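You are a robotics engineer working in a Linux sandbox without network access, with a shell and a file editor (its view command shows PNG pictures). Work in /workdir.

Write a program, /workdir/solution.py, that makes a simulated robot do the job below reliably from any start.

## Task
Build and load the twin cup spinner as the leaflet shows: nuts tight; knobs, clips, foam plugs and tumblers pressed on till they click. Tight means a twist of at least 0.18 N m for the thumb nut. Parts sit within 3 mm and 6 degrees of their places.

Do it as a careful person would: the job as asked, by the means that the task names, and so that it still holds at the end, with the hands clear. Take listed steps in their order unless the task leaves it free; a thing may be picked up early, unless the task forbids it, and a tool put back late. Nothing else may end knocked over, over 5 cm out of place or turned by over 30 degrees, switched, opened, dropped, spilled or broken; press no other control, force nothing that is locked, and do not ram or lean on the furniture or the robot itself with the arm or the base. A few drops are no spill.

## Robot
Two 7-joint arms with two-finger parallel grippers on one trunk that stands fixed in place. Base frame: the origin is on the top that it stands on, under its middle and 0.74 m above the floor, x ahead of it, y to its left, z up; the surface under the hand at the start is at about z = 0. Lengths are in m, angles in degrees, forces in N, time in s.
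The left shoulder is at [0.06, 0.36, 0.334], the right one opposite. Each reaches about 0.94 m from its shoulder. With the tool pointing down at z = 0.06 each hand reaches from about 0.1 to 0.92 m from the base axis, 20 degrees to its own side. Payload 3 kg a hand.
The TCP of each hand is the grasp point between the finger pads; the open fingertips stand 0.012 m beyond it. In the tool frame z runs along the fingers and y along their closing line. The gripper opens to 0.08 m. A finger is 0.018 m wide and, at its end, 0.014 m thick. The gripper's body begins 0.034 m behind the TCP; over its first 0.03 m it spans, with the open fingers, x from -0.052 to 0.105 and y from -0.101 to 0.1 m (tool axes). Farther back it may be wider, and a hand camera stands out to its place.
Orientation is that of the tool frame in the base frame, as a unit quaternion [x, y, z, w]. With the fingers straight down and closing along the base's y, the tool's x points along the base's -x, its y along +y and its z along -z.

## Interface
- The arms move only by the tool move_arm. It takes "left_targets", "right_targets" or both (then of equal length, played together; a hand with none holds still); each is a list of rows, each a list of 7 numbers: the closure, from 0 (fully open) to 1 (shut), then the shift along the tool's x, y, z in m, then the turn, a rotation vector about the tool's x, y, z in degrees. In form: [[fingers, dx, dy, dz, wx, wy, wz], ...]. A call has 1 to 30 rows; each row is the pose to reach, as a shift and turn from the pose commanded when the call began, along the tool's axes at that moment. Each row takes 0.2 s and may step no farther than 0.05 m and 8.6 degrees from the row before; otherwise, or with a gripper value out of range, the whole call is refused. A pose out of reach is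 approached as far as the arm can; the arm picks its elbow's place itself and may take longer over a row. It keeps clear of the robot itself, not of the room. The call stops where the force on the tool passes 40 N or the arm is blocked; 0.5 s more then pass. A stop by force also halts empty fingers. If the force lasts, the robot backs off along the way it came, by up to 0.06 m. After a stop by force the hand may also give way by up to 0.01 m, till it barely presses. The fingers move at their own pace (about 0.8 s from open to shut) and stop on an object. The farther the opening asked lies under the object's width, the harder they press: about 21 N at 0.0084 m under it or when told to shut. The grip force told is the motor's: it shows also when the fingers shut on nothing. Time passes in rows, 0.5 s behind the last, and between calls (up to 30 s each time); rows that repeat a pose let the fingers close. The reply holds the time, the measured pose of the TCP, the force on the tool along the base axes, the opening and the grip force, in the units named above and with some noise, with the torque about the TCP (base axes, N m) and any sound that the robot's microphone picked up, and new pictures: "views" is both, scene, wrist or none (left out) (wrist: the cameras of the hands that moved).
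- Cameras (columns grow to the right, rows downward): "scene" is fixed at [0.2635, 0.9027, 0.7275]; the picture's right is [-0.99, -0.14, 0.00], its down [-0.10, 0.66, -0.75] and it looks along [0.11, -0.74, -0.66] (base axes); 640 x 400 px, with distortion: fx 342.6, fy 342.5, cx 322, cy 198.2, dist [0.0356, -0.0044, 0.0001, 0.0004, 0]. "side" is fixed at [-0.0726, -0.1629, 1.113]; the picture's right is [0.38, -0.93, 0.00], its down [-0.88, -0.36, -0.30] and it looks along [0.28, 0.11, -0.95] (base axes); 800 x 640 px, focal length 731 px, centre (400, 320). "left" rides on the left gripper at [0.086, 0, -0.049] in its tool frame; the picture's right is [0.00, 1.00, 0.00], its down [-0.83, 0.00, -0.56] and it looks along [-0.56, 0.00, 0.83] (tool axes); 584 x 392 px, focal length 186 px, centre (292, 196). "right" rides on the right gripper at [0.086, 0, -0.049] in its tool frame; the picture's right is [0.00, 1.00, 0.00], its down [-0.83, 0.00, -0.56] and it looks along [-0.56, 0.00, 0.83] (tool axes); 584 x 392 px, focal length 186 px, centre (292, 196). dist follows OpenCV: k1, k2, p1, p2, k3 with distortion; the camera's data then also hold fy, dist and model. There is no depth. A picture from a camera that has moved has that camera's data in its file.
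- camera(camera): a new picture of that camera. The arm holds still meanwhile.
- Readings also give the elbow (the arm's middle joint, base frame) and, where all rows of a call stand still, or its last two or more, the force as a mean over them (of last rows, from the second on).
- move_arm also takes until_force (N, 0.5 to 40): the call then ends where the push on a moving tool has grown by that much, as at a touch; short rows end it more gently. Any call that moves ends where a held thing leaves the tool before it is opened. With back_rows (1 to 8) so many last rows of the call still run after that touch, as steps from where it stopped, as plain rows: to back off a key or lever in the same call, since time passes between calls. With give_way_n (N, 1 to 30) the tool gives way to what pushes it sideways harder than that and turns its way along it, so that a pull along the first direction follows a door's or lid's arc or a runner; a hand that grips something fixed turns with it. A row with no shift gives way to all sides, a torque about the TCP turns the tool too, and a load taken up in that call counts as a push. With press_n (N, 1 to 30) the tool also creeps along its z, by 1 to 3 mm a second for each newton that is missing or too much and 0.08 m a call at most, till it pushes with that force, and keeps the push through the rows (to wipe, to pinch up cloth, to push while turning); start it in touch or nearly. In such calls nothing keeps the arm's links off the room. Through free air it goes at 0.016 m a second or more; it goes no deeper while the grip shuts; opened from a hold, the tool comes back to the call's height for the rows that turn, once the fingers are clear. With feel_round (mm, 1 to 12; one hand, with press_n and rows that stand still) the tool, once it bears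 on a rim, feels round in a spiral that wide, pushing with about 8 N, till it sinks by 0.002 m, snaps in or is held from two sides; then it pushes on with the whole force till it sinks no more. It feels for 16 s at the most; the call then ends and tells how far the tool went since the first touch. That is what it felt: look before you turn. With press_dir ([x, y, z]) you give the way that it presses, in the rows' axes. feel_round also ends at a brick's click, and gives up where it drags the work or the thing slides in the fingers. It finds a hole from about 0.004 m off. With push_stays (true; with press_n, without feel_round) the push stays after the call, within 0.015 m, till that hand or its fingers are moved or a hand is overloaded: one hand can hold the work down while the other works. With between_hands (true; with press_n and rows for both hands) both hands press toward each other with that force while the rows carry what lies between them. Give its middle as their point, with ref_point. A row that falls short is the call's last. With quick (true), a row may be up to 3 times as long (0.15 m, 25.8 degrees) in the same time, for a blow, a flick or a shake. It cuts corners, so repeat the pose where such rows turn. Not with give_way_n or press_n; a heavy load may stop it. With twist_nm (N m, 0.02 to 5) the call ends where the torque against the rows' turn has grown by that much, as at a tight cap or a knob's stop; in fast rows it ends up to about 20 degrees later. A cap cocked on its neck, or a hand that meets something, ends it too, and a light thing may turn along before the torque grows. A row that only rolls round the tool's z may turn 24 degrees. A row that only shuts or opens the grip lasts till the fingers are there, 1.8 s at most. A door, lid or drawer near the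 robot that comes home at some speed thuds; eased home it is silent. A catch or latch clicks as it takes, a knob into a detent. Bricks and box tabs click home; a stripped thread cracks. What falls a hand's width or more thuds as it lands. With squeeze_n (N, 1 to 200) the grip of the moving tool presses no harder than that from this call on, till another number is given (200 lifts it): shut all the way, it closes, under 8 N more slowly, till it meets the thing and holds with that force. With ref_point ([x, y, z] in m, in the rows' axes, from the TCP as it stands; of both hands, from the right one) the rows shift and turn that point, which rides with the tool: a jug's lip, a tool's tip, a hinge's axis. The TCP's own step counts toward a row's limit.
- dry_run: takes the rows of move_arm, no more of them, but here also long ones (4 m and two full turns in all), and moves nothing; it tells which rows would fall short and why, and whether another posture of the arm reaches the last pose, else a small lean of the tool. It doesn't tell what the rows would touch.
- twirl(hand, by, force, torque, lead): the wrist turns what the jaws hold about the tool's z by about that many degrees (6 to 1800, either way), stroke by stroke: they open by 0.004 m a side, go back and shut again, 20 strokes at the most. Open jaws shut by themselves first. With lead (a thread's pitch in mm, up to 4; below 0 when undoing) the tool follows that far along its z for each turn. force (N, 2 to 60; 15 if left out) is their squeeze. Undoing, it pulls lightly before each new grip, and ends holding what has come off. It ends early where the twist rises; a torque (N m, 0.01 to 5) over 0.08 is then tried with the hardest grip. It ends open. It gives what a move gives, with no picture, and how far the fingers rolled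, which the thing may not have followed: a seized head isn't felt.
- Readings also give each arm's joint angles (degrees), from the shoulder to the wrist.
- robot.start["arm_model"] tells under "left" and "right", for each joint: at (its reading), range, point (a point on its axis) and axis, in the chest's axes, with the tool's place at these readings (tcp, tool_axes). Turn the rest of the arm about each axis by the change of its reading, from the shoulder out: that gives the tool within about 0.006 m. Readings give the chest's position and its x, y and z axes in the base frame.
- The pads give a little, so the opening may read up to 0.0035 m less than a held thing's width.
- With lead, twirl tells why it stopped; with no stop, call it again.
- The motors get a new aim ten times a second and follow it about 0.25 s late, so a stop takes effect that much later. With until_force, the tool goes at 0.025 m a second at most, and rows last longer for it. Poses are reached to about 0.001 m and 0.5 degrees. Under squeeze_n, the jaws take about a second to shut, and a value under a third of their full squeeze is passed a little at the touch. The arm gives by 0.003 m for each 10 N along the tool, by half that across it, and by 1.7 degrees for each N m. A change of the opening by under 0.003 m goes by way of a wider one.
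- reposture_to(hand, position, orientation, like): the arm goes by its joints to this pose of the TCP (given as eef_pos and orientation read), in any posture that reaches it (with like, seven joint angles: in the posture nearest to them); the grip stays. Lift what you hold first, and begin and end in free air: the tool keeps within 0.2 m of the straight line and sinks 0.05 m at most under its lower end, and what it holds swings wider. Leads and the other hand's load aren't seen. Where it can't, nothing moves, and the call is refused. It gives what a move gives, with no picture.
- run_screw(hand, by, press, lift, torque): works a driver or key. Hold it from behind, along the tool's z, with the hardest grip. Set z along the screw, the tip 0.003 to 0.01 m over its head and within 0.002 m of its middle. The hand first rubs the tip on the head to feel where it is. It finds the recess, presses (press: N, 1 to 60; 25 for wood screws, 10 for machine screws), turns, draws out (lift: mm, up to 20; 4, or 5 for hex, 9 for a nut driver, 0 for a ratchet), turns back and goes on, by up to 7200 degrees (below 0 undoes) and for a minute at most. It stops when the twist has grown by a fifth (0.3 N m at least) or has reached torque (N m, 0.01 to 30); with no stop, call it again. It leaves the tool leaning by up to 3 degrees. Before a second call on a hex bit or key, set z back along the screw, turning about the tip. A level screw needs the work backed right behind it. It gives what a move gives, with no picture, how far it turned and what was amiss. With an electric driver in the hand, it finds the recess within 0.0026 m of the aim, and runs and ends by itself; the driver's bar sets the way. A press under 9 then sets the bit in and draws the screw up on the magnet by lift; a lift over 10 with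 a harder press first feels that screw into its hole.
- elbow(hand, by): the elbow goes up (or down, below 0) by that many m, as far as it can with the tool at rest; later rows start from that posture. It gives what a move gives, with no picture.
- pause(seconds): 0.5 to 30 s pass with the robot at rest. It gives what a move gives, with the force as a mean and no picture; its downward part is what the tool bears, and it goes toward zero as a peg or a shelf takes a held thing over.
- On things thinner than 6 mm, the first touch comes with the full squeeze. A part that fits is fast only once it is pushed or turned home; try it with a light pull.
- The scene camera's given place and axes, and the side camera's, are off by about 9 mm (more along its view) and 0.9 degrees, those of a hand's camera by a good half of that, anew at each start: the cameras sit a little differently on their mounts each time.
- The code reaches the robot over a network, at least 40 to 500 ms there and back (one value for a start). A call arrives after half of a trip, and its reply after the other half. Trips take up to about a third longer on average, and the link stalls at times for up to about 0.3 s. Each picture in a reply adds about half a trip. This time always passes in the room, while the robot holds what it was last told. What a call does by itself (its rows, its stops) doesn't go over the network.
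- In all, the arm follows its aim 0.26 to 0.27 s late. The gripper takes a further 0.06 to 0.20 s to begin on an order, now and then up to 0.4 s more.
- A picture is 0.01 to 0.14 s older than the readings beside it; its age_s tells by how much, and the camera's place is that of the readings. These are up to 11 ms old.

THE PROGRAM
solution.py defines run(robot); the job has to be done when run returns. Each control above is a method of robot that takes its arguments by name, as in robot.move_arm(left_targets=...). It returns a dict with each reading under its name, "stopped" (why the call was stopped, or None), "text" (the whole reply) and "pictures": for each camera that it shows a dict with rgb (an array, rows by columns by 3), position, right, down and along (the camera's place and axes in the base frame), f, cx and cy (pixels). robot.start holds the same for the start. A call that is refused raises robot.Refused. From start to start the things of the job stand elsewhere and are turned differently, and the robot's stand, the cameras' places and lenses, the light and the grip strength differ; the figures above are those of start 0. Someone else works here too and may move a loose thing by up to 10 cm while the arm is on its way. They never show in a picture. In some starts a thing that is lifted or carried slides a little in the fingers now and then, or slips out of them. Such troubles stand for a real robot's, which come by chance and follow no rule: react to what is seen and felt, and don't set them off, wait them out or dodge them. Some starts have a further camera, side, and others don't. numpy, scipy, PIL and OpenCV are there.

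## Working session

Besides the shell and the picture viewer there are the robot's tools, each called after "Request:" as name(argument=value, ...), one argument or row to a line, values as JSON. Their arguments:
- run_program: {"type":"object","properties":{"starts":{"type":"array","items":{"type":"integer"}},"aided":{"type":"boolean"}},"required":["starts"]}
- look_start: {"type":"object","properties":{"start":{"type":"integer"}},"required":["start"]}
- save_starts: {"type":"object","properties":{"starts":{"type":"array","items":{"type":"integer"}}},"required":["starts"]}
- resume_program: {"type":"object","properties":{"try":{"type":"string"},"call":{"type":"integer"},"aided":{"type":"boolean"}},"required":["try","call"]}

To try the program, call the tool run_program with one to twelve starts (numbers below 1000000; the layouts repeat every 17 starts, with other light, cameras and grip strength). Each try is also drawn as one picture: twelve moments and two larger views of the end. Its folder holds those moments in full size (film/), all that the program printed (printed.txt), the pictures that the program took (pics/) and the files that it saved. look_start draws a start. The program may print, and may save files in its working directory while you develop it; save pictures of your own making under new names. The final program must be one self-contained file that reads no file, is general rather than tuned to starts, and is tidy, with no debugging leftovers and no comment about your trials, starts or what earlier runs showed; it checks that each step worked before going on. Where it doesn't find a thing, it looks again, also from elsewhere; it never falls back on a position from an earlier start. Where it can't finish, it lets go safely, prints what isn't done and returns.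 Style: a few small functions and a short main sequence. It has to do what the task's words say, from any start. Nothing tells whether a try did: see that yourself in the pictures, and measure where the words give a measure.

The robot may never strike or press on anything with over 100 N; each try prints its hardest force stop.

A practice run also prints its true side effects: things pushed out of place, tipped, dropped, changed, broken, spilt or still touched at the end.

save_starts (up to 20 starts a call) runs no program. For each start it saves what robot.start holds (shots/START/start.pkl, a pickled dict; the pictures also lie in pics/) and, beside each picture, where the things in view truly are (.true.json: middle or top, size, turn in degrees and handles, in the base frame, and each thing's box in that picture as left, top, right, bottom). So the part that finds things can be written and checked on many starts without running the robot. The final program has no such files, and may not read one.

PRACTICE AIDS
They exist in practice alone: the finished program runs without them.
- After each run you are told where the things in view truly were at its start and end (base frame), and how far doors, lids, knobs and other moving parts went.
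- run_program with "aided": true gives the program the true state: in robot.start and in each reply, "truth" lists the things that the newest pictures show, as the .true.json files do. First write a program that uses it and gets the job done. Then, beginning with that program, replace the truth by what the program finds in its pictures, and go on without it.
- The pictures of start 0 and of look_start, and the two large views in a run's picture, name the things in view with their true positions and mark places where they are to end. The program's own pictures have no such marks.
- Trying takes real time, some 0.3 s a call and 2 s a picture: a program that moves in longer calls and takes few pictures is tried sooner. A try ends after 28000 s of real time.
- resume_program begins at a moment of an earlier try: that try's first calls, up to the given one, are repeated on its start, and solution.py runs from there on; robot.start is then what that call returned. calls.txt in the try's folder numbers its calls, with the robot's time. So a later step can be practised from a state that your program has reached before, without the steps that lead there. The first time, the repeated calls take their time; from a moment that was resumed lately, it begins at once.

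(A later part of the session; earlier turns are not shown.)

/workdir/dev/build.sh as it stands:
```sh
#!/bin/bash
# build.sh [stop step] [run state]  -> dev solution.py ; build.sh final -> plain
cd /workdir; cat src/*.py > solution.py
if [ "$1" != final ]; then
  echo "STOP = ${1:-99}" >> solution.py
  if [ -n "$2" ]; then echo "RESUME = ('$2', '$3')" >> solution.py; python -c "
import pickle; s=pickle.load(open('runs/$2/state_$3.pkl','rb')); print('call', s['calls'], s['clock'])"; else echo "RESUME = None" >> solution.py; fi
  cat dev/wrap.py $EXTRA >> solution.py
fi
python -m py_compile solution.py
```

```bash
cd /workdir; cat src/90_main.py; cat dev/wrap.py
```

```text
# ---------------------------------------------------------------- the job

def plan_pick(cell, loose, goal, entry):
    """Ways to take one of these parts and to bring it to its goal, or else a step nearer to that."""
    ready = [part for part in loose if not awry(cell, part, part.pose)]
    sites = [(Site(cell, part, holds, part.pose), Site(cell, part, holds, goal, entry))
             for part in ready or loose for holds in [usable_grasps(part, part.kind.grasps)]]
    if ready:
        direct = min((plan_move(cell, *pair) for pair in sites), key=lambda move: move[0])
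        best = cheapest((move for pair in sites for move in relays(cell, *pair, direct)), 110)
        if direct[0] < np.inf and direct[0] <= best[0]:
            return *direct[1:], True
    else:
        part, holds = loose[0], usable_grasps(loose[0])
        best = cheapest(rightings(cell, part, holds, part.pose), 120)
        best = best if best[1] else cheapest(shiftings(cell, part, holds), 200)
    if best[0] == np.inf:
        best = cheapest((move for source, target in sites for move in clearings(
            cell, source.part.centre if target.best_way(cell.arms) else goal[:3, 3], source.part)), 150)
    if best[0] == np.inf:
        raise Trouble(f'no hand can bring the {loose[0].name} to its place')
    return *best[1:], False


def plan_put(arm, goal=None, entry=None):
    """A way to bring the load, held as it is, to its goal, or else to a free spot."""
    cell, part = arm.cell, arm.load
    holds = [Grasp(inv(arm.hold), arm.held_gap + 1, 0)]
    places = ((place, SET_DOWN) for places in free_places(cell, part, arm.pose[:3, 3]) for place in places)
    for place, way_in in itertools.chain([(goal, entry)] if goal is not None else [], places):
        way = Site(cell, part, holds, place, way_in).best_way([arm])
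        if way:
            return way, place is goal
    raise Trouble(f'there is nowhere to put the {part.name}')


def recover(cell):
    """Gets the hands back to free air, and notes a load that is gone."""
    for arm in cell.arms:
        if arm.load and arm.still(3) and abs(arm.gap - arm.held_gap) > 4:
            arm.load.pose, arm.load.astray, arm.load = arm.pose @ arm.hold, True, None
        if not arm.load and arm.gap > 2 and arm.read('grasp_force') > 5:
            arm.jaws(arm.gap + 8)
        back_out(arm)


def persist(cell, action, *arguments):
    """Does something, and tries again after a mishap."""
    for attempt in range(TRIES):
        try:
            recover(cell)
            for thing in (cell.plate, *cell.parts):
                if thing.astray:
                    seek(cell, thing)
            return action(cell, *arguments)
        except Trouble as trouble:
            if attempt == TRIES - 1:
                raise
            print('Trying again:', trouble)
            for arm in cell.arms:
                arm.failures, arm.misses = arm.failures + arm.attempts[-1:], arm.misses + 1
        finally:
            for arm in cell.arms:
                arm.attempts = []


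def shortfall(part, goal, entry):
    """How far a part has still to go if it lies on its way into a place; None if it lies otherwise."""
    short = (part.centre - apply(goal, part.shape.centre)[0]) @ unit(entry)
    in_line = any((misfit(part, pose(short * unit(entry)) @ goal @ turn, part.pose) < (4, 11)).all()
                  for turn in part.kind.turns)
    return short if in_line and -4 < short < norm(entry) else None


def fetch(cell, loose, goal, entry):
    """Takes one of these parts, first any that lies on the plate; returns the way on and whether it leads to the goal."""
    loose = [part for part in loose if PLATE.distance(apply(inv(cell.plate.pose), part.centre * (1, 1, 0))) < 5] or loose
    first, way, final = plan_pick(cell, loose, goal, entry)
    take(cell, first)
    return way, final


def install(cell, name, place):
    """Brings a part of a kind to a place on the plate, if need be by way of the bench, and returns it."""
    for _ in range(TRIES):
        for part in cell.plate.riders:
            if part.name == name and norm((part.place - place)[:3, 3]) < 10:
                return confirm(cell, part)
        goal, entry = cell.plate.pose @ place, cell.plate.pose[:3, :3] @ KINDS[name].entry
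        loose = [part for part in cell.parts if part.name == name and part.place is None]
        holder = next((arm for arm in cell.arms if arm.load), None)
        begun = [(part, shortfall(part, goal, entry)) for part in loose if not holder]
        part, short = next((pair for pair in begun if pair[1] is not None), (None, None))
        if part and short < 2.5:
            enter(cell, part, place)
        elif part and (way := Site(cell, part, usable_grasps(part), goal, entry).best_way(cell.arms)):
            push_on(cell, way, short)
        else:
            aim = goal if holder and holder.misses < 2 and holder.load.name == name else None
            way, final = plan_put(holder, aim, entry) if holder else fetch(cell, loose, goal, entry)
            (mount if final else set_down)(cell, way)
    raise Trouble(f'the {name} cannot be turned the right way')


def free_corners(cell):
    """Takes away the small parts that the motors, once they stand, would shut in."""
    motors = {k: Thing('motor', MOTOR, cell.plate.pose @ place) for k, (_, place) in enumerate(leaflet_steps()[:2])}
    for part in cell.parts:
        if part.name != 'motor' and clearance(part.centre[None, None], motors.values(), 60)[0] < FAR:
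            room, cell.room = cell.room, {**cell.room, **motors}
            way, cell.room = Site(cell, part, usable_grasps(part), part.pose).best_way(cell.arms), room
            if not way or way.cost > 90:
                carry(cell, *cheapest(removals(cell, part, motors[0].centre), 150))


def withdraw(cell):
    """Sets down what a hand still holds, and takes both hands clear."""
    for arm in cell.arms:
        if arm.load:
            set_down(cell, plan_put(arm)[0])
    for arm in cell.arms:
        arm.park()


def run(robot):
    cell, steps = Cell(robot), leaflet_steps()
    try:
        survey(cell)
        persist(cell, make_room, cell.plate.pose)
        persist(cell, free_corners)
        while steps:
            part = persist(cell, install, *steps[0])
            if part.name == 'nut':
                persist(cell, tighten, part)
            del steps[0]
        print('The spinner is built and loaded.')
    except Trouble as trouble:
        print(f'Stopped: {trouble}. Not done:', ', '.join(name for name, _ in steps))
    try:
        recover(cell)
        withdraw(cell)
    except Trouble as trouble:
        print('The hands are not clear:', trouble)


# ================= development wrapper =================
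import pickle, time, traceback, builtins, glob, resource
np.set_printoptions(precision=1, suppress=True, linewidth=200, legacy='1.25')
G = globals(); LOG = open('log.txt', 'w'); LOOKS = []; S = dict(calls=0, cell=None, step=0, troubles=[], truth=None)
def log(*a): builtins.print('%d %.0f' % (S['calls'], S['cell'].reading['clock'] if S['cell'] else 0), *a, file=LOG, flush=True)
def print(*a):
    log('PRINT', *a); S['troubles'].append('%d@%d ' % (S['step'], S['calls']) + ' '.join(map(str, a))[:150].replace('Trying again: the ', ''))
class Proxy:
    def __init__(s, r): s.r = r; s.start = r.start; s.Refused = r.Refused
    def __getattr__(s, n):
        def f(**k):
            out = getattr(s.r, n)(**k); S['calls'] += 1; S['truth'] = out.get('truth') or S['truth']
            h = re.findall('heard:.*', out.get('text', ''))
            if h or out.get('stopped'): log('  ~', n, *h, str(out.get('stopped'))[:110])
            if S.get('verbose') and n == 'move_arm' and 'press_n' in k:
                hand = 'left' if 'left_targets' in k else 'right'; rows = k[hand + '_targets']
                R = S['cell'].plate.pose; log('    >', len(rows), 'turn %.0f' % norm(rows[-1][4:]), 'at', apply(inv(R), 1000 * np.array(out[hand + '_eef_pos']))[0], 'F', np.array(out[hand + '_force']) @ R[:3, :3], 'T', (100 * np.array(out[hand + '_torque']) @ R[:3, :3]).round())
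            return out
        return f
def wrap(name, before=None, after=None):
    f = G[name]
    def g(*a, **k):
        c = before(*a, **k) if before else None
        try: out = f(*a, **k)
        except Trouble:
            if after and name in ('spot', 'locate_plate'): after(c, None, *a, **k)
            raise
        if after: after(c, out, *a, **k)
        return out
    G[name] = g
def dd(a, b): return '[%.1f %.1f %.1f/%.1f]' % (*(b - a)[:3, 3], turn_of(b @ inv(a))[2])
def tl(T): return int(round(np.degrees(np.arccos(np.clip(-T[2, 2], -1, 1))))) * (1 if T[2, 0] > 0 else -1)
def true_err(p):
    n = dict(arm='collar', plate='base plate').get(p.name.split()[-1], p.name.split()[-1]); c = p.centre
    t = [1000 * np.array(t['centre']) - c for t in S['truth'] or [] if n in t['name']]
    return 'true[%.1f %.1f %.1f]' % tuple(min(t, key=norm)) if t and min(map(norm, t)) < 110 else ''
def a_look(c, p, arm):
    cell = arm.cell; LOOKS.append(dict(call=S['calls'], arm=arm.name, tool=arm.pose, gap=arm.gap, mount=arm.mount, q=arm.posture, plate=cell.plate.pose, load=arm.load and arm.load.name, hold=arm.hold,
        parts=[(t.name, t.pose, t.place is not None, t.astray, t is arm.load) for t in cell.parts]))
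wrap('look', None, a_look)
def a_spot(c, o, cell, part, pic, *a):
    s = likeness(S['seen'], [pic], others(cell, part)); log('  spot', part.name, dd(c, part.pose), 'like', s and round(s, 2), 'fit', dd(c, S['seen'].pose), true_err(part))
wrap('spot', lambda cell, part, *a: part.pose, a_spot)
wrap('locate_plate', lambda cell, *a: cell.plate.pose, lambda c, o, cell, *a: log('  plate', dd(c, cell.plate.pose), 'fit', dd(c, S['seen'].pose), 'found %.2f' % S['found'], true_err(cell.plate)))
def a_fit(c, o, thing, *a, **k): S['found'] = o; S['fit'] = (c, thing.pose)
wrap('refit', None, lambda c, o, *a: S.update(seen=o[1]))
wrap('fit', lambda thing, *a, **k: thing.pose, a_fit)
def a_hold(c, o, arm, pic):
    pts, fa = arm.imprint; m = lambda h: (pic.sample(pic.grain, pic.project(apply(pic.tool @ h @ inv(arm.hold), pts))) * fa).real.sum() / (len(pts) + 5)
    log('  hold %d %.2f gap %.1f' % (len(pts), m(arm.hold), arm.gap), true_err(arm.load))
    if not np.allclose(c, arm.hold): M = arm.hold @ inv(c); print('slid', arm.load.name, M[:3, 3], turn_of(M)[1].round(1), 'was %.2f' % m(c))
wrap('check_hold', lambda arm, pic: arm.hold, a_hold)
wrap('likeness', None, lambda c, o, t, *a: S.update(like=(o, t.pose)))
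wrap('seated', None, lambda c, o, cell, p, pic: log('  seated', o, p.name, dd(p.pose, S['like'][1]), misfit(p, p.pose, S['like'][1]), S['like'][0] and round(S['like'][0], 2), true_err(p)))
def a_push(c, o, arm, d, f, seat, **k):
    e = (seat - arm.pose)[:3, 3]; R = S['cell'].plate.pose[:3, :3]
    log('  push', f, k or '', 'left %.1f' % (e @ d), 'side', (e - d * (e @ d)) @ R, 'F', arm.read('force') @ R, 'T', (100 * arm.read('torque') @ R).round(), 'CLICK' if o else '')
wrap('push', None, a_push)
def wy(w): return '%s %s cost %d tilt %d gap %d width %d at %s' % (w.part.name, w.arm.name, w.cost, tl(w.path[0]), w.gap, w.grasp.width, w.grasp.tool[:3, 3])
wrap('take', lambda cell, w: log('take', wy(w)), lambda c, o, cell, w: log('  taken gap %.1f' % w.arm.gap, 'grip', w.arm.read('grasp_force'), 'F', w.arm.read('force'), 'slid', (w.arm.hold @ w.grasp.tool)[:3, 3]))
wrap('mount', lambda cell, w, *a: log('mount', wy(w)), lambda c, o, cell, w, *a: log('  mounted'))
wrap('push_on', lambda cell, w, s: log('push_on', wy(w), 'short %.1f' % s))
wrap('find_stray', None, lambda c, o, cell, p, *a: log('  stray %.2f' % o[0], o[1] is not None and (apply(o[1], p.shape.centre)[0], turn_of(o[1]))))
wrap('wriggle', lambda *a: S.update(verbose=1), lambda *a: S.update(verbose=0))
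wrap('set_down', lambda cell, w: log('set_down', wy(w), w.place[:3, 3]))
wrap('plan_strokes', None, lambda c, o, *a: log('strokes', o[0] and wy(o[0]), 'sweep', o[1]))
wrap('regrip', None, lambda c, o, arm, *a: LOG.write('[0.0 %.1f F%.0f]' % (arm.gap, norm(arm.read('force')))))
wrap('cinch', lambda *a: S['calls'], lambda c, o, arm, *a: log('  cinch', o, S['calls'] - c, arm.read('torque')[2].round(2).item(), 'F', arm.read('force'), arm.posture.round()))
wrap('seek', lambda cell, p: log('seek', p.name, p.centre), lambda c, o, cell, p: log('  found', p.centre, turn_of(p.pose), true_err(p)))
wrap('find_walls', None, lambda c, o, cell, *a: log('walls', cell.room['back'].pose[0, 3].round(), cell.room['side'].pose[1, 3].round()))
wrap('find_plate', None, lambda c, o, cell: log('plate', cell.plate.pose[:2, 3], turn_of(cell.plate.pose), true_err(cell.plate)))
wrap('calibrate', None, lambda c, o, cell, p: log('calibrated', len(p), cell.plate.pose[:3, 3], turn_of(cell.plate.pose), true_err(cell.plate), *[np.r_[(inv(CAMERA) @ a.mount)[:3, 3], turn_of(inv(CAMERA) @ a.mount)] for a in cell.arms]))
wrap('search', None, lambda c, o, shape, *a, **k: o and log('<%s %s>' % (next((n for n, v in KINDS.items() if v.shape is shape), ''), ' '.join('%.2f' % t.score for t in o))))
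wrap('drag_plate', lambda cell, w, goal: log('drag', wy(w), dd(cell.plate.pose, goal)))
_slide = Arm.slide
def slide(arm, tool, *a, **k):
    q0, t0 = arm.posture, arm.pose
    try: return _slide(arm, tool, *a, **k)
    except Trouble as t:
        if 'short' in str(t):
            st = inv(arm.pose) @ tool; txt = arm.cell.robot.dry_run(**{arm.name + '_targets': [[arm.closure, *(st[:3, 3] / 1000), *turn_of(st)]]})['text']
            log('  SHORT by', (tool - arm.pose)[:3, 3], turn_of(st), 'of', (tool - t0)[:3, 3], 'q', q0.round(), arm.posture.round(), 'F', arm.read('force'), re.sub(r'.*?\(row', '', txt)[:110])
        raise
Arm.slide = slide
def state(cell):
    return dict(calls=S['calls'], step=S['step'], clock=cell.reading['clock'], start={k: v for k, v in S['start'].items() if k not in ('pictures', 'truth')}, plate=cell.plate.pose,
        room={k: (t.name, t.pose) for k, t in cell.room.items()}, parts=[(p.name, p.pose, p.place, p.astray) for p in cell.parts], arms=[(a.mount, a.home, a.closure, a.posture) for a in cell.arms])
def b_persist(cell, action, *a):
    if action.__name__ == 'install': S['step'] += 1
    pickle.dump(state(cell), open('state_%02d%s.pkl' % (S['step'], 't' if action.__name__ == 'tighten' else ''), 'wb')); pickle.dump(LOOKS, open('looks.pkl', 'wb'))
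    log('== step', S['step'], action.__name__, a[0] if a and isinstance(a[0], str) else '', 'cpu %.0f' % time.process_time())
    if S['step'] > STOP: raise KeyboardInterrupt
wrap('persist', b_persist)
def restore(cell, st):
    cell.plate.pose = st['plate']; shapes = dict(wall=Shape(Solid((8, 2000), 2000, (0, 2000))), leaflet=LEAFLET_STAND, rack=RACK)
    cell.room = {k: Thing(n, shapes[n], p) for k, (n, p) in st['room'].items()}; cell.parts = [Part(p[0]) for p in st['parts']]
    for p, (_, *v) in zip(cell.parts, st['parts']): p.pose, p.place, p.astray = v
    cell.plate.riders = [p for p in cell.parts if p.place is not None]
    for a, v in zip(cell.arms, st['arms']): a.mount, a.home, a.closure = v[:3]
import fcntl, ctypes, gc
def gated(f):
    def g(*a):
        for k in itertools.cycle(range(4)):
            lock = open('/tmp/slot%d' % k, 'w')
            try: fcntl.flock(lock, fcntl.LOCK_EX | fcntl.LOCK_NB); break
            except OSError: lock.close(); __import__('select').select([], [], [], 0.3)
        try: return f(*a)
        finally: gc.collect(); ctypes.CDLL('libc.so.6').malloc_trim(0); lock.close()
    return g
survey, seek = gated(survey), gated(seek)
final_run = run
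def run(robot):
    proxy = Proxy(robot); S['start'] = robot.start; init = Cell.__init__
    if RESUME and robot.start['clock'] > 5:
        st = pickle.load(open('/workdir/runs/%s/state_%s.pkl' % RESUME, 'rb')); S['start'] = st['start']; proxy.start = {**st['start'], **robot.start}
        builtins.print('resumed, posture off by', [abs(v[3] - robot.start[h + '_joint angles']).max().round() for v, h in zip(st['arms'], ('left', 'right')) if len(v) > 3])
        skip = max(st['step'] - 1, 0); S['calls'], S['step'] = st['calls'], skip; steps = leaflet_steps()
        def resumed(cell):
            restore(cell, st); G['leaflet_steps'] = lambda: steps
            if RESUME[1].endswith('t'):
                S['step'] += 1; persist(cell, tighten, min((p for p in cell.parts if p.place is not None), key=lambda p: norm((p.place - steps[skip][1])[:3, 3]))); del steps[0]
            del steps[:skip]
        G['survey'] = resumed; G['leaflet_steps'] = lambda: steps
        if st['step']: G['make_room'] = G['free_corners'] = lambda *a: None
    def cell_init(s, r): init(s, r); S['cell'] = s
    Cell.__init__ = cell_init
    try: final_run(proxy)
    except KeyboardInterrupt: pass
    except Exception: log(traceback.format_exc()); builtins.print(traceback.format_exc()[-500:])
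    pickle.dump(LOOKS, open('looks.pkl', 'wb'))
    builtins.print('step', S['step'], 'cpu %.0f' % time.process_time(), 'MB %d' % (resource.getrusage(0).ru_maxrss / 1e3), '|', ' | '.join(S['troubles'])[-700:])
```

```bash
cd /workdir; dev/build.sh
```

```text
(no output)
```

Request:
run_program(
  starts=[68,69,70,71,73,74,77,79,80,81,82,84],
  aided=true,
)

```text
start 68: the program ran to its end; ended at 2224 s after 1106 calls; force stops 0; side effects: none; picture: runs/040_start68/film.png
truly, at the start (base frame, m): spinner base plate middle [0.29, 0.096, 0.01], turned -97.0 degrees; support bridge middle [0.272, 0.49, 0.021], turned -97.0 degrees; spinner motor middle [0.209, 0.377, 0.048], turned -98.0 degrees; bearing saddle middle [0.471, 0.437, 0.015], turned -81.0 degrees; drip tray middle [0.165, -0.223, 0.008], turned -94.0 degrees; pink collar arm middle [0.411, -0.25, 0.027], turned 178.0 degrees; spinner motor middle [0.323, 0.382, 0.048], turned -73.0 degrees; bearing saddle middle [0.549, 0.404, 0.015], turned -91.0 degrees; drip tray middle [0.3, -0.225, 0.008], turned -77.0 degrees; green collar arm middle [0.469, -0.252, 0.027], turned -2.0 degrees; speed knob middle [0.395, 0.336, 0.009], turned -102.0 degrees; keeper clip middle [0.492, 0.333, 0.027], turned -70.0 degrees; pink foam plug middle [0.248, -0.354, 0.064], turned -84.0 degrees; black skinny tumbler middle [0.343, -0.444, 0.065], turned -110.0 degrees; speed knob middle [0.392, 0.429, 0.009], turned -91.0 degrees; keeper clip middle [0.477, 0.392, 0.027], turned -84.0 degrees
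truly, at the end (base frame, m): spinner base plate middle [0.308, 0.114, 0.01], turned -99.0 degrees; support bridge middle [0.311, 0.129, 0.028], turned 81.0 degrees; spinner motor middle [0.268, 0.247, 0.055], turned -99.0 degrees; bearing saddle middle [0.464, 0.4, 0.018], turned -102.0 degrees; drip tray middle [0.165, -0.223, 0.008], turned -94.0 degrees; pink collar arm middle [0.411, -0.25, 0.027], turned 178.0 degrees; spinner motor middle [0.387, 0.228, 0.055], turned -99.0 degrees; bearing saddle middle [0.37, 0.12, 0.056], turned 81.0 degrees; drip tray middle [0.3, -0.225, 0.008], turned -77.0 degrees; green collar arm middle [0.469, -0.252, 0.027], turned -2.0 degrees; speed knob middle [0.266, 0.233, 0.102], turned -71.0 degrees; keeper clip middle [0.492, 0.333, 0.027], turned -70.0 degrees; pink foam plug middle [0.248, -0.354, 0.064], turned -84.0 degrees; black skinny tumbler middle [0.343, -0.444, 0.065], turned -110.0 degrees; speed knob middle [0.385, 0.214, 0.102], turned -132.0 degrees; keeper clip middle [0.434, 0.609, 0.012], turned 127.0 degrees
step 10 cpu 347 MB 338 | se is now the measured one | 9@919 left arm stopped: stopped in row 6 (left hand): the held thing left the tool; the commanded pose is now the measured one | 10@961 clip is not where it was | 10@975 saddle is not where it was | 10@993 left hand met something | 10@1000 saddle is not where it was | 10@1019 left hand met something | 10@1027 left hand met something | 10@1038 left hand met something | 10@1046 left hand met something | 10@1054 left hand met something | 10@1063 saddle is not where it was | 10@1079 saddle is not where it was | 10@1103 Stopped: the left arm stopped: stopped in row 2 (left hand): the held thing left the tool; the commanded pose is now the measured one.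 Not done: saddl

start 69: the program ran to its end; ended at 49 s after 23 calls; force stops 0; side effects: none; picture: runs/040_start69/film.png
truly, at the start (base frame, m): spinner base plate middle [0.288, 0.081, 0.01], turned -76.0 degrees; support bridge middle [0.31, 0.501, 0.021], turned -86.0 degrees; spinner motor middle [0.218, 0.377, 0.048], turned -62.0 degrees; bearing saddle middle [0.469, 0.437, 0.015], turned -106.0 degrees; drip tray middle [0.183, -0.233, 0.008], turned -109.0 degrees; pink collar arm middle [0.446, -0.23, 0.027], turned -178.0 degrees; spinner motor middle [0.321, 0.4, 0.048], turned -89.0 degrees; bearing saddle middle [0.485, 0.503, 0.015], turned -115.0 degrees; drip tray middle [0.325, -0.228, 0.008], turned -80.0 degrees; green collar arm middle [0.504, -0.228, 0.027], turned 2.0 degrees; speed knob middle [0.482, 0.2, 0.009], turned -110.0 degrees; keeper clip middle [0.483, 0.313, 0.027], turned -87.0 degrees; pink foam plug middle [0.247, -0.373, 0.064], turned -128.0 degrees; black skinny tumbler middle [0.333, -0.444, 0.065], turned -108.0 degrees; speed knob middle [0.4, 0.394, 0.009], turned -102.0 degrees; keeper clip middle [0.513, 0.379, 0.027], turned -129.0 degrees
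truly, at the end (base frame, m): spinner base plate middle [0.288, 0.081, 0.01], turned -76.0 degrees; support bridge middle [0.31, 0.501, 0.021], turned -86.0 degrees; spinner motor middle [0.218, 0.377, 0.048], turned -62.0 degrees; bearing saddle middle [0.469, 0.437, 0.015], turned -106.0 degrees; drip tray middle [0.183, -0.233, 0.008], turned -109.0 degrees; pink collar arm middle [0.446, -0.23, 0.027], turned -178.0 degrees; spinner motor middle [0.321, 0.4, 0.048], turned -89.0 degrees; bearing saddle middle [0.485, 0.503, 0.015], turned -115.0 degrees; drip tray middle [0.325, -0.228, 0.008], turned -80.0 degrees; green collar arm middle [0.504, -0.228, 0.027], turned 2.0 degrees; speed knob middle [0.482, 0.2, 0.009], turned -110.0 degrees; keeper clip middle [0.483, 0.313, 0.027], turned -87.0 degrees; pink foam plug middle [0.247, -0.373, 0.064], turned -128.0 degrees; black skinny tumbler middle [0.333, -0.444, 0.065], turned -108.0 degrees; speed knob middle [0.4, 0.394, 0.009], turned -102.0 degrees; keeper clip middle [0.513, 0.379, 0.027], turned -129.0 degrees
step 0 cpu 8 MB 143 | 0@11 Looking from elsewhere: no free way for the right arm | 0@11 Looking from elsewhere: no free way for the right arm | 0@13 Looking from elsewhere: the right arm took another posture | 0@23 Looking from elsewhere: no free way for the right arm | 0@23 Stopped: no camera gets there. Not done: motor, motor, bridge, nut, nut, nut, knob, knob, saddle, saddle, tray, tray, green arm, pink arm, clip, clip,

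start 70: the program ran to its end; ended at 13 s after 3 calls; force stops 0; side effects: none; picture: runs/040_start70/film.png
truly, at the start (base frame, m): spinner base plate middle [0.354, -0.407, 0.01], turned -90.0 degrees; support bridge middle [0.193, 0.001, 0.021], turned -91.0 degrees; spinner motor middle [0.18, -0.185, 0.048], turned -68.0 degrees; bearing saddle middle [0.505, -0.021, 0.015], turned -94.0 degrees; drip tray middle [0.122, -0.699, 0.008], turned -77.0 degrees; pink collar arm middle [0.451, -0.744, 0.027], turned 176.0 degrees; spinner motor middle [0.353, -0.127, 0.048], turned -86.0 degrees; bearing saddle middle [0.486, 0.035, 0.015], turned -93.0 degrees; drip tray middle [0.265, -0.72, 0.008], turned -75.0 degrees; green collar arm middle [0.509, -0.748, 0.027], turned -4.0 degrees; speed knob middle [0.291, -0.129, 0.009], turned -58.0 degrees; keeper clip middle [0.511, -0.165, 0.027], turned -99.0 degrees; pink foam plug middle [0.166, -0.826, 0.064], turned -65.0 degrees; black skinny tumbler middle [0.224, -0.938, 0.065], turned -120.0 degrees; speed knob middle [0.425, -0.124, 0.009], turned -114.0 degrees; keeper clip middle [0.597, -0.148, 0.027], turned -74.0 degrees
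truly, at the end (base frame, m): spinner base plate middle [0.354, -0.407, 0.01], turned -90.0 degrees; support bridge middle [0.193, 0.001, 0.021], turned -91.0 degrees; spinner motor middle [0.18, -0.185, 0.048], turned -68.0 degrees; bearing saddle middle [0.505, -0.021, 0.015], turned -94.0 degrees; drip tray middle [0.122, -0.699, 0.008], turned -77.0 degrees; pink collar arm middle [0.451, -0.744, 0.027], turned 176.0 degrees; spinner motor middle [0.353, -0.127, 0.048], turned -86.0 degrees; bearing saddle middle [0.486, 0.035, 0.015], turned -93.0 degrees; drip tray middle [0.265, -0.72, 0.008], turned -75.0 degrees; green collar arm middle [0.509, -0.748, 0.027], turned -4.0 degrees; speed knob middle [0.291, -0.129, 0.009], turned -58.0 degrees; keeper clip middle [0.511, -0.165, 0.027], turned -99.0 degrees; pink foam plug middle [0.166, -0.826, 0.064], turned -65.0 degrees; black skinny tumbler middle [0.224, -0.938, 0.065], turned -120.0 degrees; speed knob middle [0.425, -0.124, 0.009], turned -114.0 degrees; keeper clip middle [0.597, -0.148, 0.027], turned -74.0 degrees
step 0 cpu 11 MB 101 | 0@1 Looking from elsewhere: the right arm took another posture | 0@3 Looking from elsewhere: no free way for the right arm | 0@3 Looking from elsewhere: no free way for the right arm | 0@3 Looking from elsewhere: no free way for the right arm | 0@3 Looking from elsewhere: no free way for the right arm | 0@3 Looking from elsewhere: no free way for the right arm | 0@3 Stopped: the plate was not found. Not done: motor, motor, bridge, nut, nut, nut, knob, knob, saddle, saddle, tray, tray, green arm, pink arm, clip, cl | 0@3 The hands are not clear: no free way for the right arm

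start 71: the program ran to its end; ended at 2254 s after 1083 calls; force stops 0; side effects: none; picture: runs/040_start71/film.png
truly, at the start (base frame, m): spinner base plate middle [0.371, -0.203, 0.01], turned -98.0 degrees; support bridge middle [0.277, 0.191, 0.021], turned -91.0 degrees; spinner motor middle [0.185, 0.054, 0.048], turned -109.0 degrees; bearing saddle middle [0.45, 0.175, 0.015], turned -90.0 degrees; drip tray middle [0.262, -0.502, 0.008], turned -96.0 degrees; pink collar arm middle [0.478, -0.553, 0.027], turned 159.0 degrees; spinner motor middle [0.329, 0.082, 0.048], turned -91.0 degrees; bearing saddle middle [0.56, 0.145, 0.015], turned -79.0 degrees; drip tray middle [0.356, -0.533, 0.008], turned -94.0 degrees; green collar arm middle [0.532, -0.573, 0.027], turned -21.0 degrees; speed knob middle [0.422, 0.027, 0.009], turned -87.0 degrees; keeper clip middle [0.478, 0.044, 0.027], turned -84.0 degrees; pink foam plug middle [0.208, -0.621, 0.064], turned -111.0 degrees; black skinny tumbler middle [0.318, -0.725, 0.065], turned -101.0 degrees; speed knob middle [0.413, 0.068, 0.009], turned -106.0 degrees; keeper clip middle [0.475, 0.094, 0.027], turned -84.0 degrees
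truly, at the end (base frame, m): spinner base plate middle [0.356, -0.204, 0.01], turned -94.0 degrees; support bridge middle [0.357, -0.188, 0.028], turned -94.0 degrees; spinner motor middle [0.305, -0.076, 0.055], turned -94.0 degrees; bearing saddle middle [0.417, -0.192, 0.056], turned -94.0 degrees; drip tray middle [0.291, -0.299, 0.015], turned 86.0 degrees; pink collar arm middle [0.297, -0.201, 0.068], turned 86.0 degrees; spinner motor middle [0.425, -0.085, 0.055], turned -94.0 degrees; bearing saddle middle [0.298, -0.184, 0.056], turned 86.0 degrees; drip tray middle [0.41, -0.307, 0.015], turned 86.0 degrees; green collar arm middle [0.416, -0.209, 0.068], turned 86.0 degrees; speed knob middle [0.424, -0.099, 0.102], turned -123.0 degrees; keeper clip middle [0.297, -0.184, 0.062], turned -94.0 degrees; pink foam plug middle [0.291, -0.284, 0.067], turned -5.0 degrees; black skinny tumbler middle [0.29, -0.295, 0.067], turned -3.0 degrees; speed knob middle [0.304, -0.09, 0.102], turned -155.0 degrees; keeper clip middle [0.417, -0.192, 0.062], turned -94.0 degrees
step 20 cpu 228 MB 336 | 15@854 clip is not where it was | 19@1003 right hand met something | 19@1008 right hand met something | 20@1081 The spinner is built and loaded.

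start 73: the program ran to its end; ended at 1826 s after 897 calls; force stops 0; side effects: none; picture: runs/040_start73/film.png
truly, at the start (base frame, m): spinner base plate middle [0.348, -0.414, 0.01], turned -76.0 degrees; support bridge middle [0.285, -0.008, 0.021], turned -80.0 degrees; spinner motor middle [0.184, -0.116, 0.048], turned -100.0 degrees; bearing saddle middle [0.428, -0.039, 0.015], turned -93.0 degrees; drip tray middle [0.146, -0.671, 0.008], turned -82.0 degrees; pink collar arm middle [0.413, -0.744, 0.027], turned 176.0 degrees; spinner motor middle [0.346, -0.119, 0.048], turned -93.0 degrees; bearing saddle middle [0.544, 0.03, 0.015], turned -91.0 degrees; drip tray middle [0.256, -0.715, 0.008], turned -109.0 degrees; green collar arm middle [0.471, -0.748, 0.027], turned -4.0 degrees; speed knob middle [0.438, -0.17, 0.009], turned -89.0 degrees; keeper clip middle [0.527, -0.166, 0.027], turned -61.0 degrees; pink foam plug middle [0.168, -0.873, 0.064], turned -57.0 degrees; black skinny tumbler middle [0.435, -0.974, 0.065], turned -112.0 degrees; speed knob middle [0.412, -0.099, 0.009], turned -78.0 degrees; keeper clip middle [0.514, -0.09, 0.027], turned -103.0 degrees
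truly, at the end (base frame, m): spinner base plate middle [0.359, -0.392, 0.01], turned -81.0 degrees; support bridge middle [0.356, -0.377, 0.028], turned -82.0 degrees; spinner motor middle [0.399, -0.261, 0.055], turned -81.0 degrees; bearing saddle middle [0.416, -0.369, 0.056], turned -82.0 degrees; drip tray middle [0.146, -0.671, 0.008], turned -82.0 degrees; pink collar arm middle [0.413, -0.744, 0.027], turned 176.0 degrees; spinner motor middle [0.281, -0.278, 0.055], turned -82.0 degrees; bearing saddle middle [0.297, -0.386, 0.056], turned 98.0 degrees; drip tray middle [0.28, -0.768, 0.008], turned -108.0 degrees; green collar arm middle [0.471, -0.748, 0.027], turned -4.0 degrees; speed knob middle [0.401, -0.275, 0.102], turned -112.0 degrees; keeper clip middle [0.527, -0.166, 0.027], turned -61.0 degrees; pink foam plug middle [0.168, -0.873, 0.064], turned -57.0 degrees; black skinny tumbler middle [0.435, -0.974, 0.065], turned -112.0 degrees; speed knob middle [0.283, -0.291, 0.102], turned -85.0 degrees; keeper clip middle [0.514, -0.09, 0.027], turned -103.0 degrees
^^^^^^^^^^^^^^^^^^^^^^^^^^^^^^^^^^^^^^^^^^
  File "solution.py", line 1010, in places
    reach = int(norm(points[:, :2], axis=1).max() / self.step) + 1
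                ~~~~~~~~~~~~~~~~~~~~~~~~~~~~~~~^^
    return umr_maximum(a, axis, None, out, keepdims, initial, where)
ValueError: zero-size array to reduction operation maximum which has no identity

step 11 cpu 156 MB 337 | 11@886 tray is not where it was

start 74: the program ran to its end; ended at 1792 s after 856 calls; force stops 1, the hardest at 40 N; side effects: none; picture: runs/040_start74/film.png
truly, at the start (base frame, m): spinner base plate middle [0.25, -0.381, 0.01], turned -98.0 degrees; support bridge middle [0.251, 0.046, 0.021], turned -100.0 degrees; spinner motor middle [0.121, -0.064, 0.048], turned -106.0 degrees; bearing saddle middle [0.41, 0.017, 0.015], turned -99.0 degrees; drip tray middle [0.209, -0.674, 0.008], turned -90.0 degrees; pink collar arm middle [0.359, -0.699, 0.027], turned -176.0 degrees; spinner motor middle [0.277, -0.059, 0.048], turned -93.0 degrees; bearing saddle middle [0.395, 0.08, 0.015], turned -95.0 degrees; drip tray middle [0.29, -0.67, 0.008], turned -90.0 degrees; green collar arm middle [0.417, -0.695, 0.027], turned 4.0 degrees; speed knob middle [0.423, -0.113, 0.009], turned -99.0 degrees; keeper clip middle [0.422, -0.169, 0.027], turned -89.0 degrees; pink foam plug middle [0.087, -0.695, 0.064], turned -88.0 degrees; black skinny tumbler middle [0.368, -0.918, 0.065], turned -93.0 degrees; speed knob middle [0.405, -0.026, 0.009], turned -79.0 degrees; keeper clip middle [0.481, -0.098, 0.027], turned -88.0 degrees
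truly, at the end (base frame, m): spinner base plate middle [0.268, -0.39, 0.01], turned -99.0 degrees; support bridge middle [0.271, -0.375, 0.028], turned -99.0 degrees; spinner motor middle [0.229, -0.258, 0.055], turned -99.0 degrees; bearing saddle middle [0.41, 0.017, 0.015], turned -99.0 degrees; drip tray middle [0.209, -0.674, 0.008], turned -90.0 degrees; pink collar arm middle [0.359, -0.699, 0.027], turned -176.0 degrees; spinner motor middle [0.347, -0.277, 0.055], turned -100.0 degrees; bearing saddle middle [0.395, 0.08, 0.015], turned -95.0 degrees; drip tray middle [0.29, -0.67, 0.008], turned -90.0 degrees; green collar arm middle [0.417, -0.695, 0.027], turned 4.0 degrees; speed knob middle [0.423, -0.113, 0.009], turned -99.0 degrees; keeper clip middle [0.427, -0.168, 0.027], turned -87.0 degrees; pink foam plug middle [0.087, -0.695, 0.064], turned -88.0 degrees; black skinny tumbler middle [0.368, -0.918, 0.065], turned -93.0 degrees; speed knob middle [0.405, -0.026, 0.009], turned -79.0 degrees; keeper clip middle [0.481, -0.098, 0.027], turned -88.0 degrees
step 6 cpu 250 MB 354 | Trying again: no hand had room to turn the nut | 6@852 Trying again: no hand had room to turn the nut | 6@852 Trying again: no hand had room to turn the nut | 6@852 Trying again: no hand had room to turn the nut | 6@852 Trying again: no hand had room to turn the nut | 6@852 Trying again: no hand had room to turn the nut | 6@852 Trying again: no hand had room to turn the nut | 6@852 Trying again: no hand had room to turn the nut | 6@852 Trying again: no hand had room to turn the nut | 6@852 Trying again: no hand had room to turn the nut | 6@852 Stopped: no hand had room to turn the nut. Not done: nut, knob, knob, saddle, saddle, tray, tray, green arm, pink arm, clip, clip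, green plug, pink pl

start 77: the program ran to its end; ended at 2499 s after 1069 calls; force stops 0; side effects: none; picture: runs/040_start77/film.png
truly, at the start (base frame, m): spinner base plate middle [0.358, -0.41, 0.01], turned -85.0 degrees; support bridge middle [0.297, 0.003, 0.021], turned -97.0 degrees; spinner motor middle [0.163, -0.105, 0.048], turned -79.0 degrees; bearing saddle middle [0.423, -0.035, 0.015], turned -56.0 degrees; drip tray middle [0.141, -0.643, 0.008], turned -56.0 degrees; pink collar arm middle [0.456, -0.755, 0.027], turned 173.0 degrees; spinner motor middle [0.29, -0.11, 0.048], turned -98.0 degrees; bearing saddle middle [0.517, 0.044, 0.015], turned -79.0 degrees; drip tray middle [0.289, -0.711, 0.008], turned -58.0 degrees; green collar arm middle [0.514, -0.762, 0.027], turned -7.0 degrees; speed knob middle [0.392, -0.158, 0.009], turned -67.0 degrees; keeper clip middle [0.489, -0.177, 0.027], turned -81.0 degrees; pink foam plug middle [0.273, -0.853, 0.064], turned -96.0 degrees; black skinny tumbler middle [0.186, -0.885, 0.065], turned -100.0 degrees; speed knob middle [0.472, -0.086, 0.009], turned -111.0 degrees; keeper clip middle [0.526, -0.084, 0.027], turned -80.0 degrees
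truly, at the end (base frame, m): spinner base plate middle [0.356, -0.41, 0.01], turned -85.0 degrees; support bridge middle [0.354, -0.394, 0.028], turned 95.0 degrees; spinner motor middle [0.405, -0.282, 0.055], turned -85.0 degrees; bearing saddle middle [0.414, -0.39, 0.056], turned -85.0 degrees; drip tray middle [0.305, -0.515, 0.015], turned -86.0 degrees; pink collar arm middle [0.296, -0.416, 0.068], turned 95.0 degrees; spinner motor middle [0.286, -0.291, 0.055], turned -85.0 degrees; bearing saddle middle [0.294, -0.399, 0.056], turned 95.0 degrees; drip tray middle [0.424, -0.504, 0.015], turned -85.0 degrees; green collar arm middle [0.416, -0.407, 0.068], turned 95.0 degrees; speed knob middle [0.407, -0.296, 0.102], turned -95.0 degrees; keeper clip middle [0.294, -0.399, 0.062], turned 95.0 degrees; pink foam plug middle [0.304, -0.499, 0.067], turned 6.0 degrees; black skinny tumbler middle [0.305, -0.51, 0.067], turned 6.0 degrees; speed knob middle [0.287, -0.305, 0.102], turned 147.0 degrees; keeper clip middle [0.414, -0.39, 0.062], turned -85.0 degrees
step 20 cpu 213 MB 337 | 7@604 knob is not where it was | 20@1068 The spinner is built and loaded.

start 79: the program ran to its end; ended at 2322 s after 1159 calls; force stops 0; side effects: none; picture: runs/040_start79/film.png
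truly, at the start (base frame, m): spinner base plate middle [0.364, -0.222, 0.01], turned -76.0 degrees; support bridge middle [0.198, 0.191, 0.021], turned -101.0 degrees; spinner motor middle [0.158, 0.062, 0.048], turned -112.0 degrees; bearing saddle middle [0.57, 0.039, 0.015], turned -66.0 degrees; drip tray middle [0.198, -0.534, 0.008], turned -86.0 degrees; pink collar arm middle [0.471, -0.548, 0.027], turned 171.0 degrees; spinner motor middle [0.328, 0.095, 0.048], turned -94.0 degrees; bearing saddle middle [0.553, 0.19, 0.015], turned -102.0 degrees; drip tray middle [0.339, -0.522, 0.008], turned -117.0 degrees; green collar arm middle [0.529, -0.558, 0.027], turned -9.0 degrees; speed knob middle [0.44, 0.015, 0.009], turned -106.0 degrees; keeper clip middle [0.509, 0.044, 0.027], turned -94.0 degrees; pink foam plug middle [0.241, -0.665, 0.064], turned -100.0 degrees; black skinny tumbler middle [0.289, -0.753, 0.065], turned -54.0 degrees; speed knob middle [0.438, 0.134, 0.009], turned -92.0 degrees; keeper clip middle [0.527, 0.103, 0.027], turned -78.0 degrees
truly, at the end (base frame, m): spinner base plate middle [0.358, -0.222, 0.01], turned -78.0 degrees; support bridge middle [0.356, -0.207, 0.028], turned -78.0 degrees; spinner motor middle [0.275, -0.113, 0.055], turned -78.0 degrees; bearing saddle middle [0.297, -0.219, 0.056], turned 101.0 degrees; drip tray middle [0.321, -0.332, 0.015], turned -78.0 degrees; pink collar arm middle [0.3, -0.236, 0.068], turned 101.0 degrees; spinner motor middle [0.393, -0.089, 0.055], turned -78.0 degrees; bearing saddle middle [0.415, -0.195, 0.056], turned -79.0 degrees; drip tray middle [0.438, -0.309, 0.015], turned -78.0 degrees; green collar arm middle [0.418, -0.212, 0.068], turned 102.0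 degrees; speed knob middle [0.395, -0.103, 0.102], turned -112.0 degrees; keeper clip middle [0.415, -0.195, 0.062], turned -79.0 degrees; pink foam plug middle [0.316, -0.318, 0.067], turned 12.0 degrees; black skinny tumbler middle [0.319, -0.329, 0.067], turned 12.0 degrees; speed knob middle [0.278, -0.127, 0.102], turned -142.0 degrees; keeper clip middle [0.297, -0.219, 0.062], turned -78.0 degrees
step 20 cpu 251 MB 334 | 6@410 nut is not where it was | 20@1158 The spinner is built and loaded.

start 80: the program ran to its end; ended at 2798 s after 1351 calls; force stops 0; side effects: none; picture: runs/040_start80/film.png
truly, at the start (base frame, m): spinner base plate middle [0.364, -0.412, 0.01], turned -97.0 degrees; support bridge middle [0.292, -0.004, 0.021], turned -100.0 degrees; spinner motor middle [0.252, -0.113, 0.048], turned -76.0 degrees; bearing saddle middle [0.506, -0.017, 0.015], turned -111.0 degrees; drip tray middle [0.179, -0.606, 0.008], turned -78.0 degrees; pink collar arm middle [0.412, -0.741, 0.027], turned 172.0 degrees; spinner motor middle [0.352, -0.12, 0.048], turned -91.0 degrees; bearing saddle middle [0.435, -0.062, 0.015], turned -71.0 degrees; drip tray middle [0.303, -0.721, 0.008], turned -74.0 degrees; green collar arm middle [0.47, -0.749, 0.027], turned -8.0 degrees; speed knob middle [0.455, -0.164, 0.009], turned -99.0 degrees; keeper clip middle [0.539, -0.173, 0.027], turned -93.0 degrees; pink foam plug middle [0.125, -0.739, 0.064], turned -98.0 degrees; black skinny tumbler middle [0.255, -0.973, 0.065], turned -77.0 degrees; speed knob middle [0.445, -0.123, 0.009], turned -96.0 degrees; keeper clip middle [0.536, -0.081, 0.027], turned -102.0 degrees
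truly, at the end (base frame, m): spinner base plate middle [0.35, -0.408, 0.01], turned -93.0 degrees; support bridge middle [0.351, -0.393, 0.028], turned 86.0 degrees; spinner motor middle [0.297, -0.28, 0.055], turned -93.0 degrees; bearing saddle middle [0.411, -0.397, 0.056], turned 87.0 degrees; drip tray middle [0.285, -0.504, 0.015], turned -94.0 degrees; pink collar arm middle [0.291, -0.405, 0.068], turned 87.0 degrees; spinner motor middle [0.417, -0.288, 0.055], turned -93.0 degrees; bearing saddle middle [0.291, -0.39, 0.056], turned 87.0 degrees; drip tray middle [0.405, -0.511, 0.015], turned -93.0 degrees; green collar arm middle [0.41, -0.413, 0.068], turned 87.0 degrees; speed knob middle [0.297, -0.294, 0.102], turned 168.0 degrees; keeper clip middle [0.291, -0.389, 0.062], turned -93.0 degrees; pink foam plug middle [0.286, -0.488, 0.067], turned -3.0 degrees; black skinny tumbler middle [0.285, -0.499, 0.067], turned 1.0 degrees; speed knob middle [0.417, -0.302, 0.102], turned -145.0 degrees; keeper clip middle [0.411, -0.397, 0.062], turned 87.0 degrees
step 20 cpu 219 MB 336 | 10@979 right arm took another posture | 20@1348 The spinner is built and loaded.

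start 81: the program ran to its end; ended at 2447 s after 1257 calls; force stops 0; side effects: none; picture: runs/040_start81/film.png
truly, at the start (base frame, m): spinner base plate middle [0.322, -0.404, 0.01], turned -84.0 degrees; support bridge middle [0.302, 0.0, 0.021], turned -85.0 degrees; spinner motor middle [0.234, -0.123, 0.048], turned -79.0 degrees; bearing saddle middle [0.489, -0.045, 0.015], turned -123.0 degrees; drip tray middle [0.207, -0.734, 0.008], turned -113.0 degrees; pink collar arm middle [0.418, -0.729, 0.027], turned 178.0 degrees; spinner motor middle [0.359, -0.114, 0.048], turned -89.0 degrees; bearing saddle middle [0.585, 0.012, 0.015], turned -120.0 degrees; drip tray middle [0.307, -0.691, 0.008], turned -87.0 degrees; green collar arm middle [0.476, -0.731, 0.027], turned -1.0 degrees; speed knob middle [0.481, -0.249, 0.009], turned -76.0 degrees; keeper clip middle [0.561, -0.184, 0.027], turned -64.0 degrees; pink foam plug middle [0.24, -0.888, 0.064], turned -74.0 degrees; black skinny tumbler middle [0.325, -0.935, 0.065], turned -65.0 degrees; speed knob middle [0.549, -0.12, 0.009], turned -79.0 degrees; keeper clip middle [0.488, -0.147, 0.027], turned -61.0 degrees
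truly, at the end (base frame, m): spinner base plate middle [0.333, -0.4, 0.01], turned -84.0 degrees; support bridge middle [0.33, -0.385, 0.028], turned 96.0 degrees; spinner motor middle [0.26, -0.282, 0.055], turned -84.0 degrees; bearing saddle middle [0.271, -0.391, 0.056], turned 96.0 degrees; drip tray middle [0.402, -0.493, 0.015], turned -84.0 degrees; pink collar arm middle [0.272, -0.406, 0.068], turned 96.0 degrees; spinner motor middle [0.379, -0.27, 0.055], turned -84.0 degrees; bearing saddle middle [0.39, -0.379, 0.056], turned 96.0 degrees; drip tray middle [0.284, -0.506, 0.015], turned 96.0 degrees; green collar arm middle [0.392, -0.395, 0.068], turned 96.0 degrees; speed knob middle [0.381, -0.284, 0.102], turned -101.0 degrees; keeper clip middle [0.271, -0.391, 0.062], turned -83.0 degrees; pink foam plug middle [0.281, -0.489, 0.067], turned -174.0 degrees; black skinny tumbler middle [0.282, -0.5, 0.067], turned 6.0 degrees; speed knob middle [0.261, -0.296, 0.102], turned -104.0 degrees; keeper clip middle [0.39, -0.379, 0.062], turned -84.0 degrees
step 20 cpu 249 MB 336 | 3@174 right arm stopped: stopped in row 4 (right hand): the held thing left the tool; the commanded pose is now the measured one | 20@1254 The spinner is built and loaded.

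start 82: the program ran to its end; ended at 1866 s after 917 calls; force stops 0; side effects: none; picture: runs/040_start82/film.png
truly, at the start (base frame, m): spinner base plate middle [0.291, -0.273, 0.01], turned -78.0 degrees; support bridge middle [0.237, 0.158, 0.021], turned -94.0 degrees; spinner motor middle [0.147, 0.047, 0.048], turned -75.0 degrees; bearing saddle middle [0.53, 0.009, 0.015], turned -91.0 degrees; drip tray middle [0.181, -0.59, 0.008], turned -85.0 degrees; pink collar arm middle [0.383, -0.58, 0.027], turned 177.0 degrees; spinner motor middle [0.276, 0.028, 0.048], turned -75.0 degrees; bearing saddle middle [0.489, 0.179, 0.015], turned -78.0 degrees; drip tray middle [0.274, -0.584, 0.008], turned -101.0 degrees; green collar arm middle [0.441, -0.584, 0.027], turned -3.0 degrees; speed knob middle [0.398, -0.016, 0.009], turned -86.0 degrees; keeper clip middle [0.45, -0.017, 0.027], turned -101.0 degrees; pink foam plug middle [0.117, -0.726, 0.064], turned -94.0 degrees; black skinny tumbler middle [0.257, -0.812, 0.065], turned -112.0 degrees; speed knob middle [0.353, -0.015, 0.009], turned -105.0 degrees; keeper clip middle [0.432, 0.066, 0.027], turned -74.0 degrees
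truly, at the end (base frame, m): spinner base plate middle [0.304, -0.27, 0.01], turned -81.0 degrees; support bridge middle [0.302, -0.255, 0.028], turned -81.0 degrees; spinner motor middle [0.225, -0.158, 0.055], turned -81.0 degrees; bearing saddle middle [0.242, -0.265, 0.056], turned -81.0 degrees; drip tray middle [0.261, -0.38, 0.015], turned -81.0 degrees; pink collar arm middle [0.382, -0.58, 0.027], turned 177.0 degrees; spinner motor middle [0.343, -0.139, 0.055], turned -81.0 degrees; bearing saddle middle [0.36, -0.246, 0.056], turned -81.0 degrees; drip tray middle [0.38, -0.359, 0.015], turned 100.0 degrees; green collar arm middle [0.363, -0.262, 0.068], turned 99.0 degrees; speed knob middle [0.228, -0.172, 0.102], turned -137.0 degrees; keeper clip middle [0.45, -0.017, 0.027], turned -101.0 degrees; pink foam plug middle [0.117, -0.726, 0.064], turned -94.0 degrees; black skinny tumbler middle [0.257, -0.812, 0.065], turned -112.0 degrees; speed knob middle [0.346, -0.153, 0.102], turned -125.0 degrees; keeper clip middle [0.432, 0.066, 0.027], turned -74.0 degrees
step 14 cpu 190 MB 337 |  arm to its place | 14@912 Trying again: no hand can bring the pink arm to its place | 14@912 Trying again: no hand can bring the pink arm to its place | 14@912 Trying again: no hand can bring the pink arm to its place | 14@912 Trying again: no hand can bring the pink arm to its place | 14@912 Trying again: no hand can bring the pink arm to its place | 14@912 Trying again: no hand can bring the pink arm to its place | 14@912 Trying again: no hand can bring the pink arm to its place | 14@912 Trying again: no hand can bring the pink arm to its place | 14@912 Stopped: no hand can bring the pink arm to its place. Not done: pink arm, clip, clip, green plug, pink plug,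 white tumbler, black tumbler

start 84: the program ran to its end; ended at 1606 s after 798 calls; force stops 0; side effects: none; picture: runs/040_start84/film.png
truly, at the start (base frame, m): spinner base plate middle [0.363, -0.219, 0.01], turned -83.0 degrees; support bridge middle [0.212, 0.203, 0.021], turned -98.0 degrees; spinner motor middle [0.215, 0.089, 0.048], turned -68.0 degrees; bearing saddle middle [0.511, 0.17, 0.015], turned -100.0 degrees; drip tray middle [0.206, -0.525, 0.008], turned -80.0 degrees; pink collar arm middle [0.454, -0.54, 0.027], turned 168.0 degrees; spinner motor middle [0.349, 0.095, 0.048], turned -81.0 degrees; bearing saddle middle [0.549, 0.231, 0.015], turned -70.0 degrees; drip tray middle [0.313, -0.514, 0.008], turned -77.0 degrees; green collar arm middle [0.511, -0.553, 0.027], turned -12.0 degrees; speed knob middle [0.42, 0.035, 0.009], turned -96.0 degrees; keeper clip middle [0.478, 0.033, 0.027], turned -83.0 degrees; pink foam plug middle [0.233, -0.676, 0.064], turned -111.0 degrees; black skinny tumbler middle [0.341, -0.731, 0.065], turned -122.0 degrees; speed knob middle [0.535, 0.026, 0.009], turned -118.0 degrees; keeper clip middle [0.47, 0.12, 0.027], turned -100.0 degrees
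truly, at the end (base frame, m): spinner base plate middle [0.363, -0.218, 0.01], turned -83.0 degrees; support bridge middle [0.361, -0.203, 0.028], turned -83.0 degrees; spinner motor middle [0.287, -0.103, 0.055], turned -83.0 degrees; bearing saddle middle [0.302, -0.211, 0.056], turned 97.0 degrees; drip tray middle [0.185, 0.056, 0.008], turned -44.0 degrees; pink collar arm middle [0.454, -0.54, 0.027], turned 168.0 degrees; spinner motor middle [0.406, -0.088, 0.055], turned -83.0 degrees; bearing saddle middle [0.421, -0.196, 0.056], turned -83.0 degrees; drip tray middle [0.435, -0.31, 0.015], turned -83.0 degrees; green collar arm middle [0.511, -0.553, 0.027], turned -12.0 degrees; speed knob middle [0.408, -0.102, 0.102], turned -135.0 degrees; keeper clip middle [0.479, 0.034, 0.027], turned -83.0 degrees; pink foam plug middle [0.39, -0.66, 0.064], turned -47.0 degrees; black skinny tumbler middle [0.341, -0.731, 0.065], turned -122.0 degrees; speed knob middle [0.289, -0.117, 0.102], turned -157.0 degrees; keeper clip middle [0.47, 0.12, 0.027], turned -100.0 degrees
^^^^^^^^^^^^^^^^^^^^^^^^^^^^^^^^^^^^^^^^^^
  File "solution.py", line 1010, in places
    reach = int(norm(points[:, :2], axis=1).max() / self.step) + 1
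                ~~~~~~~~~~~~~~~~~~~~~~~~~~~~~~~^^
    return umr_maximum(a, axis, None, out, keepdims, initial, where)
ValueError: zero-size array to reduction operation maximum which has no identity

step 12 cpu 142 MB 334 | 12@785 left arm stopped: stopped in row 6 (left hand): the held thing left the tool; the commanded pose is now the measured one
```

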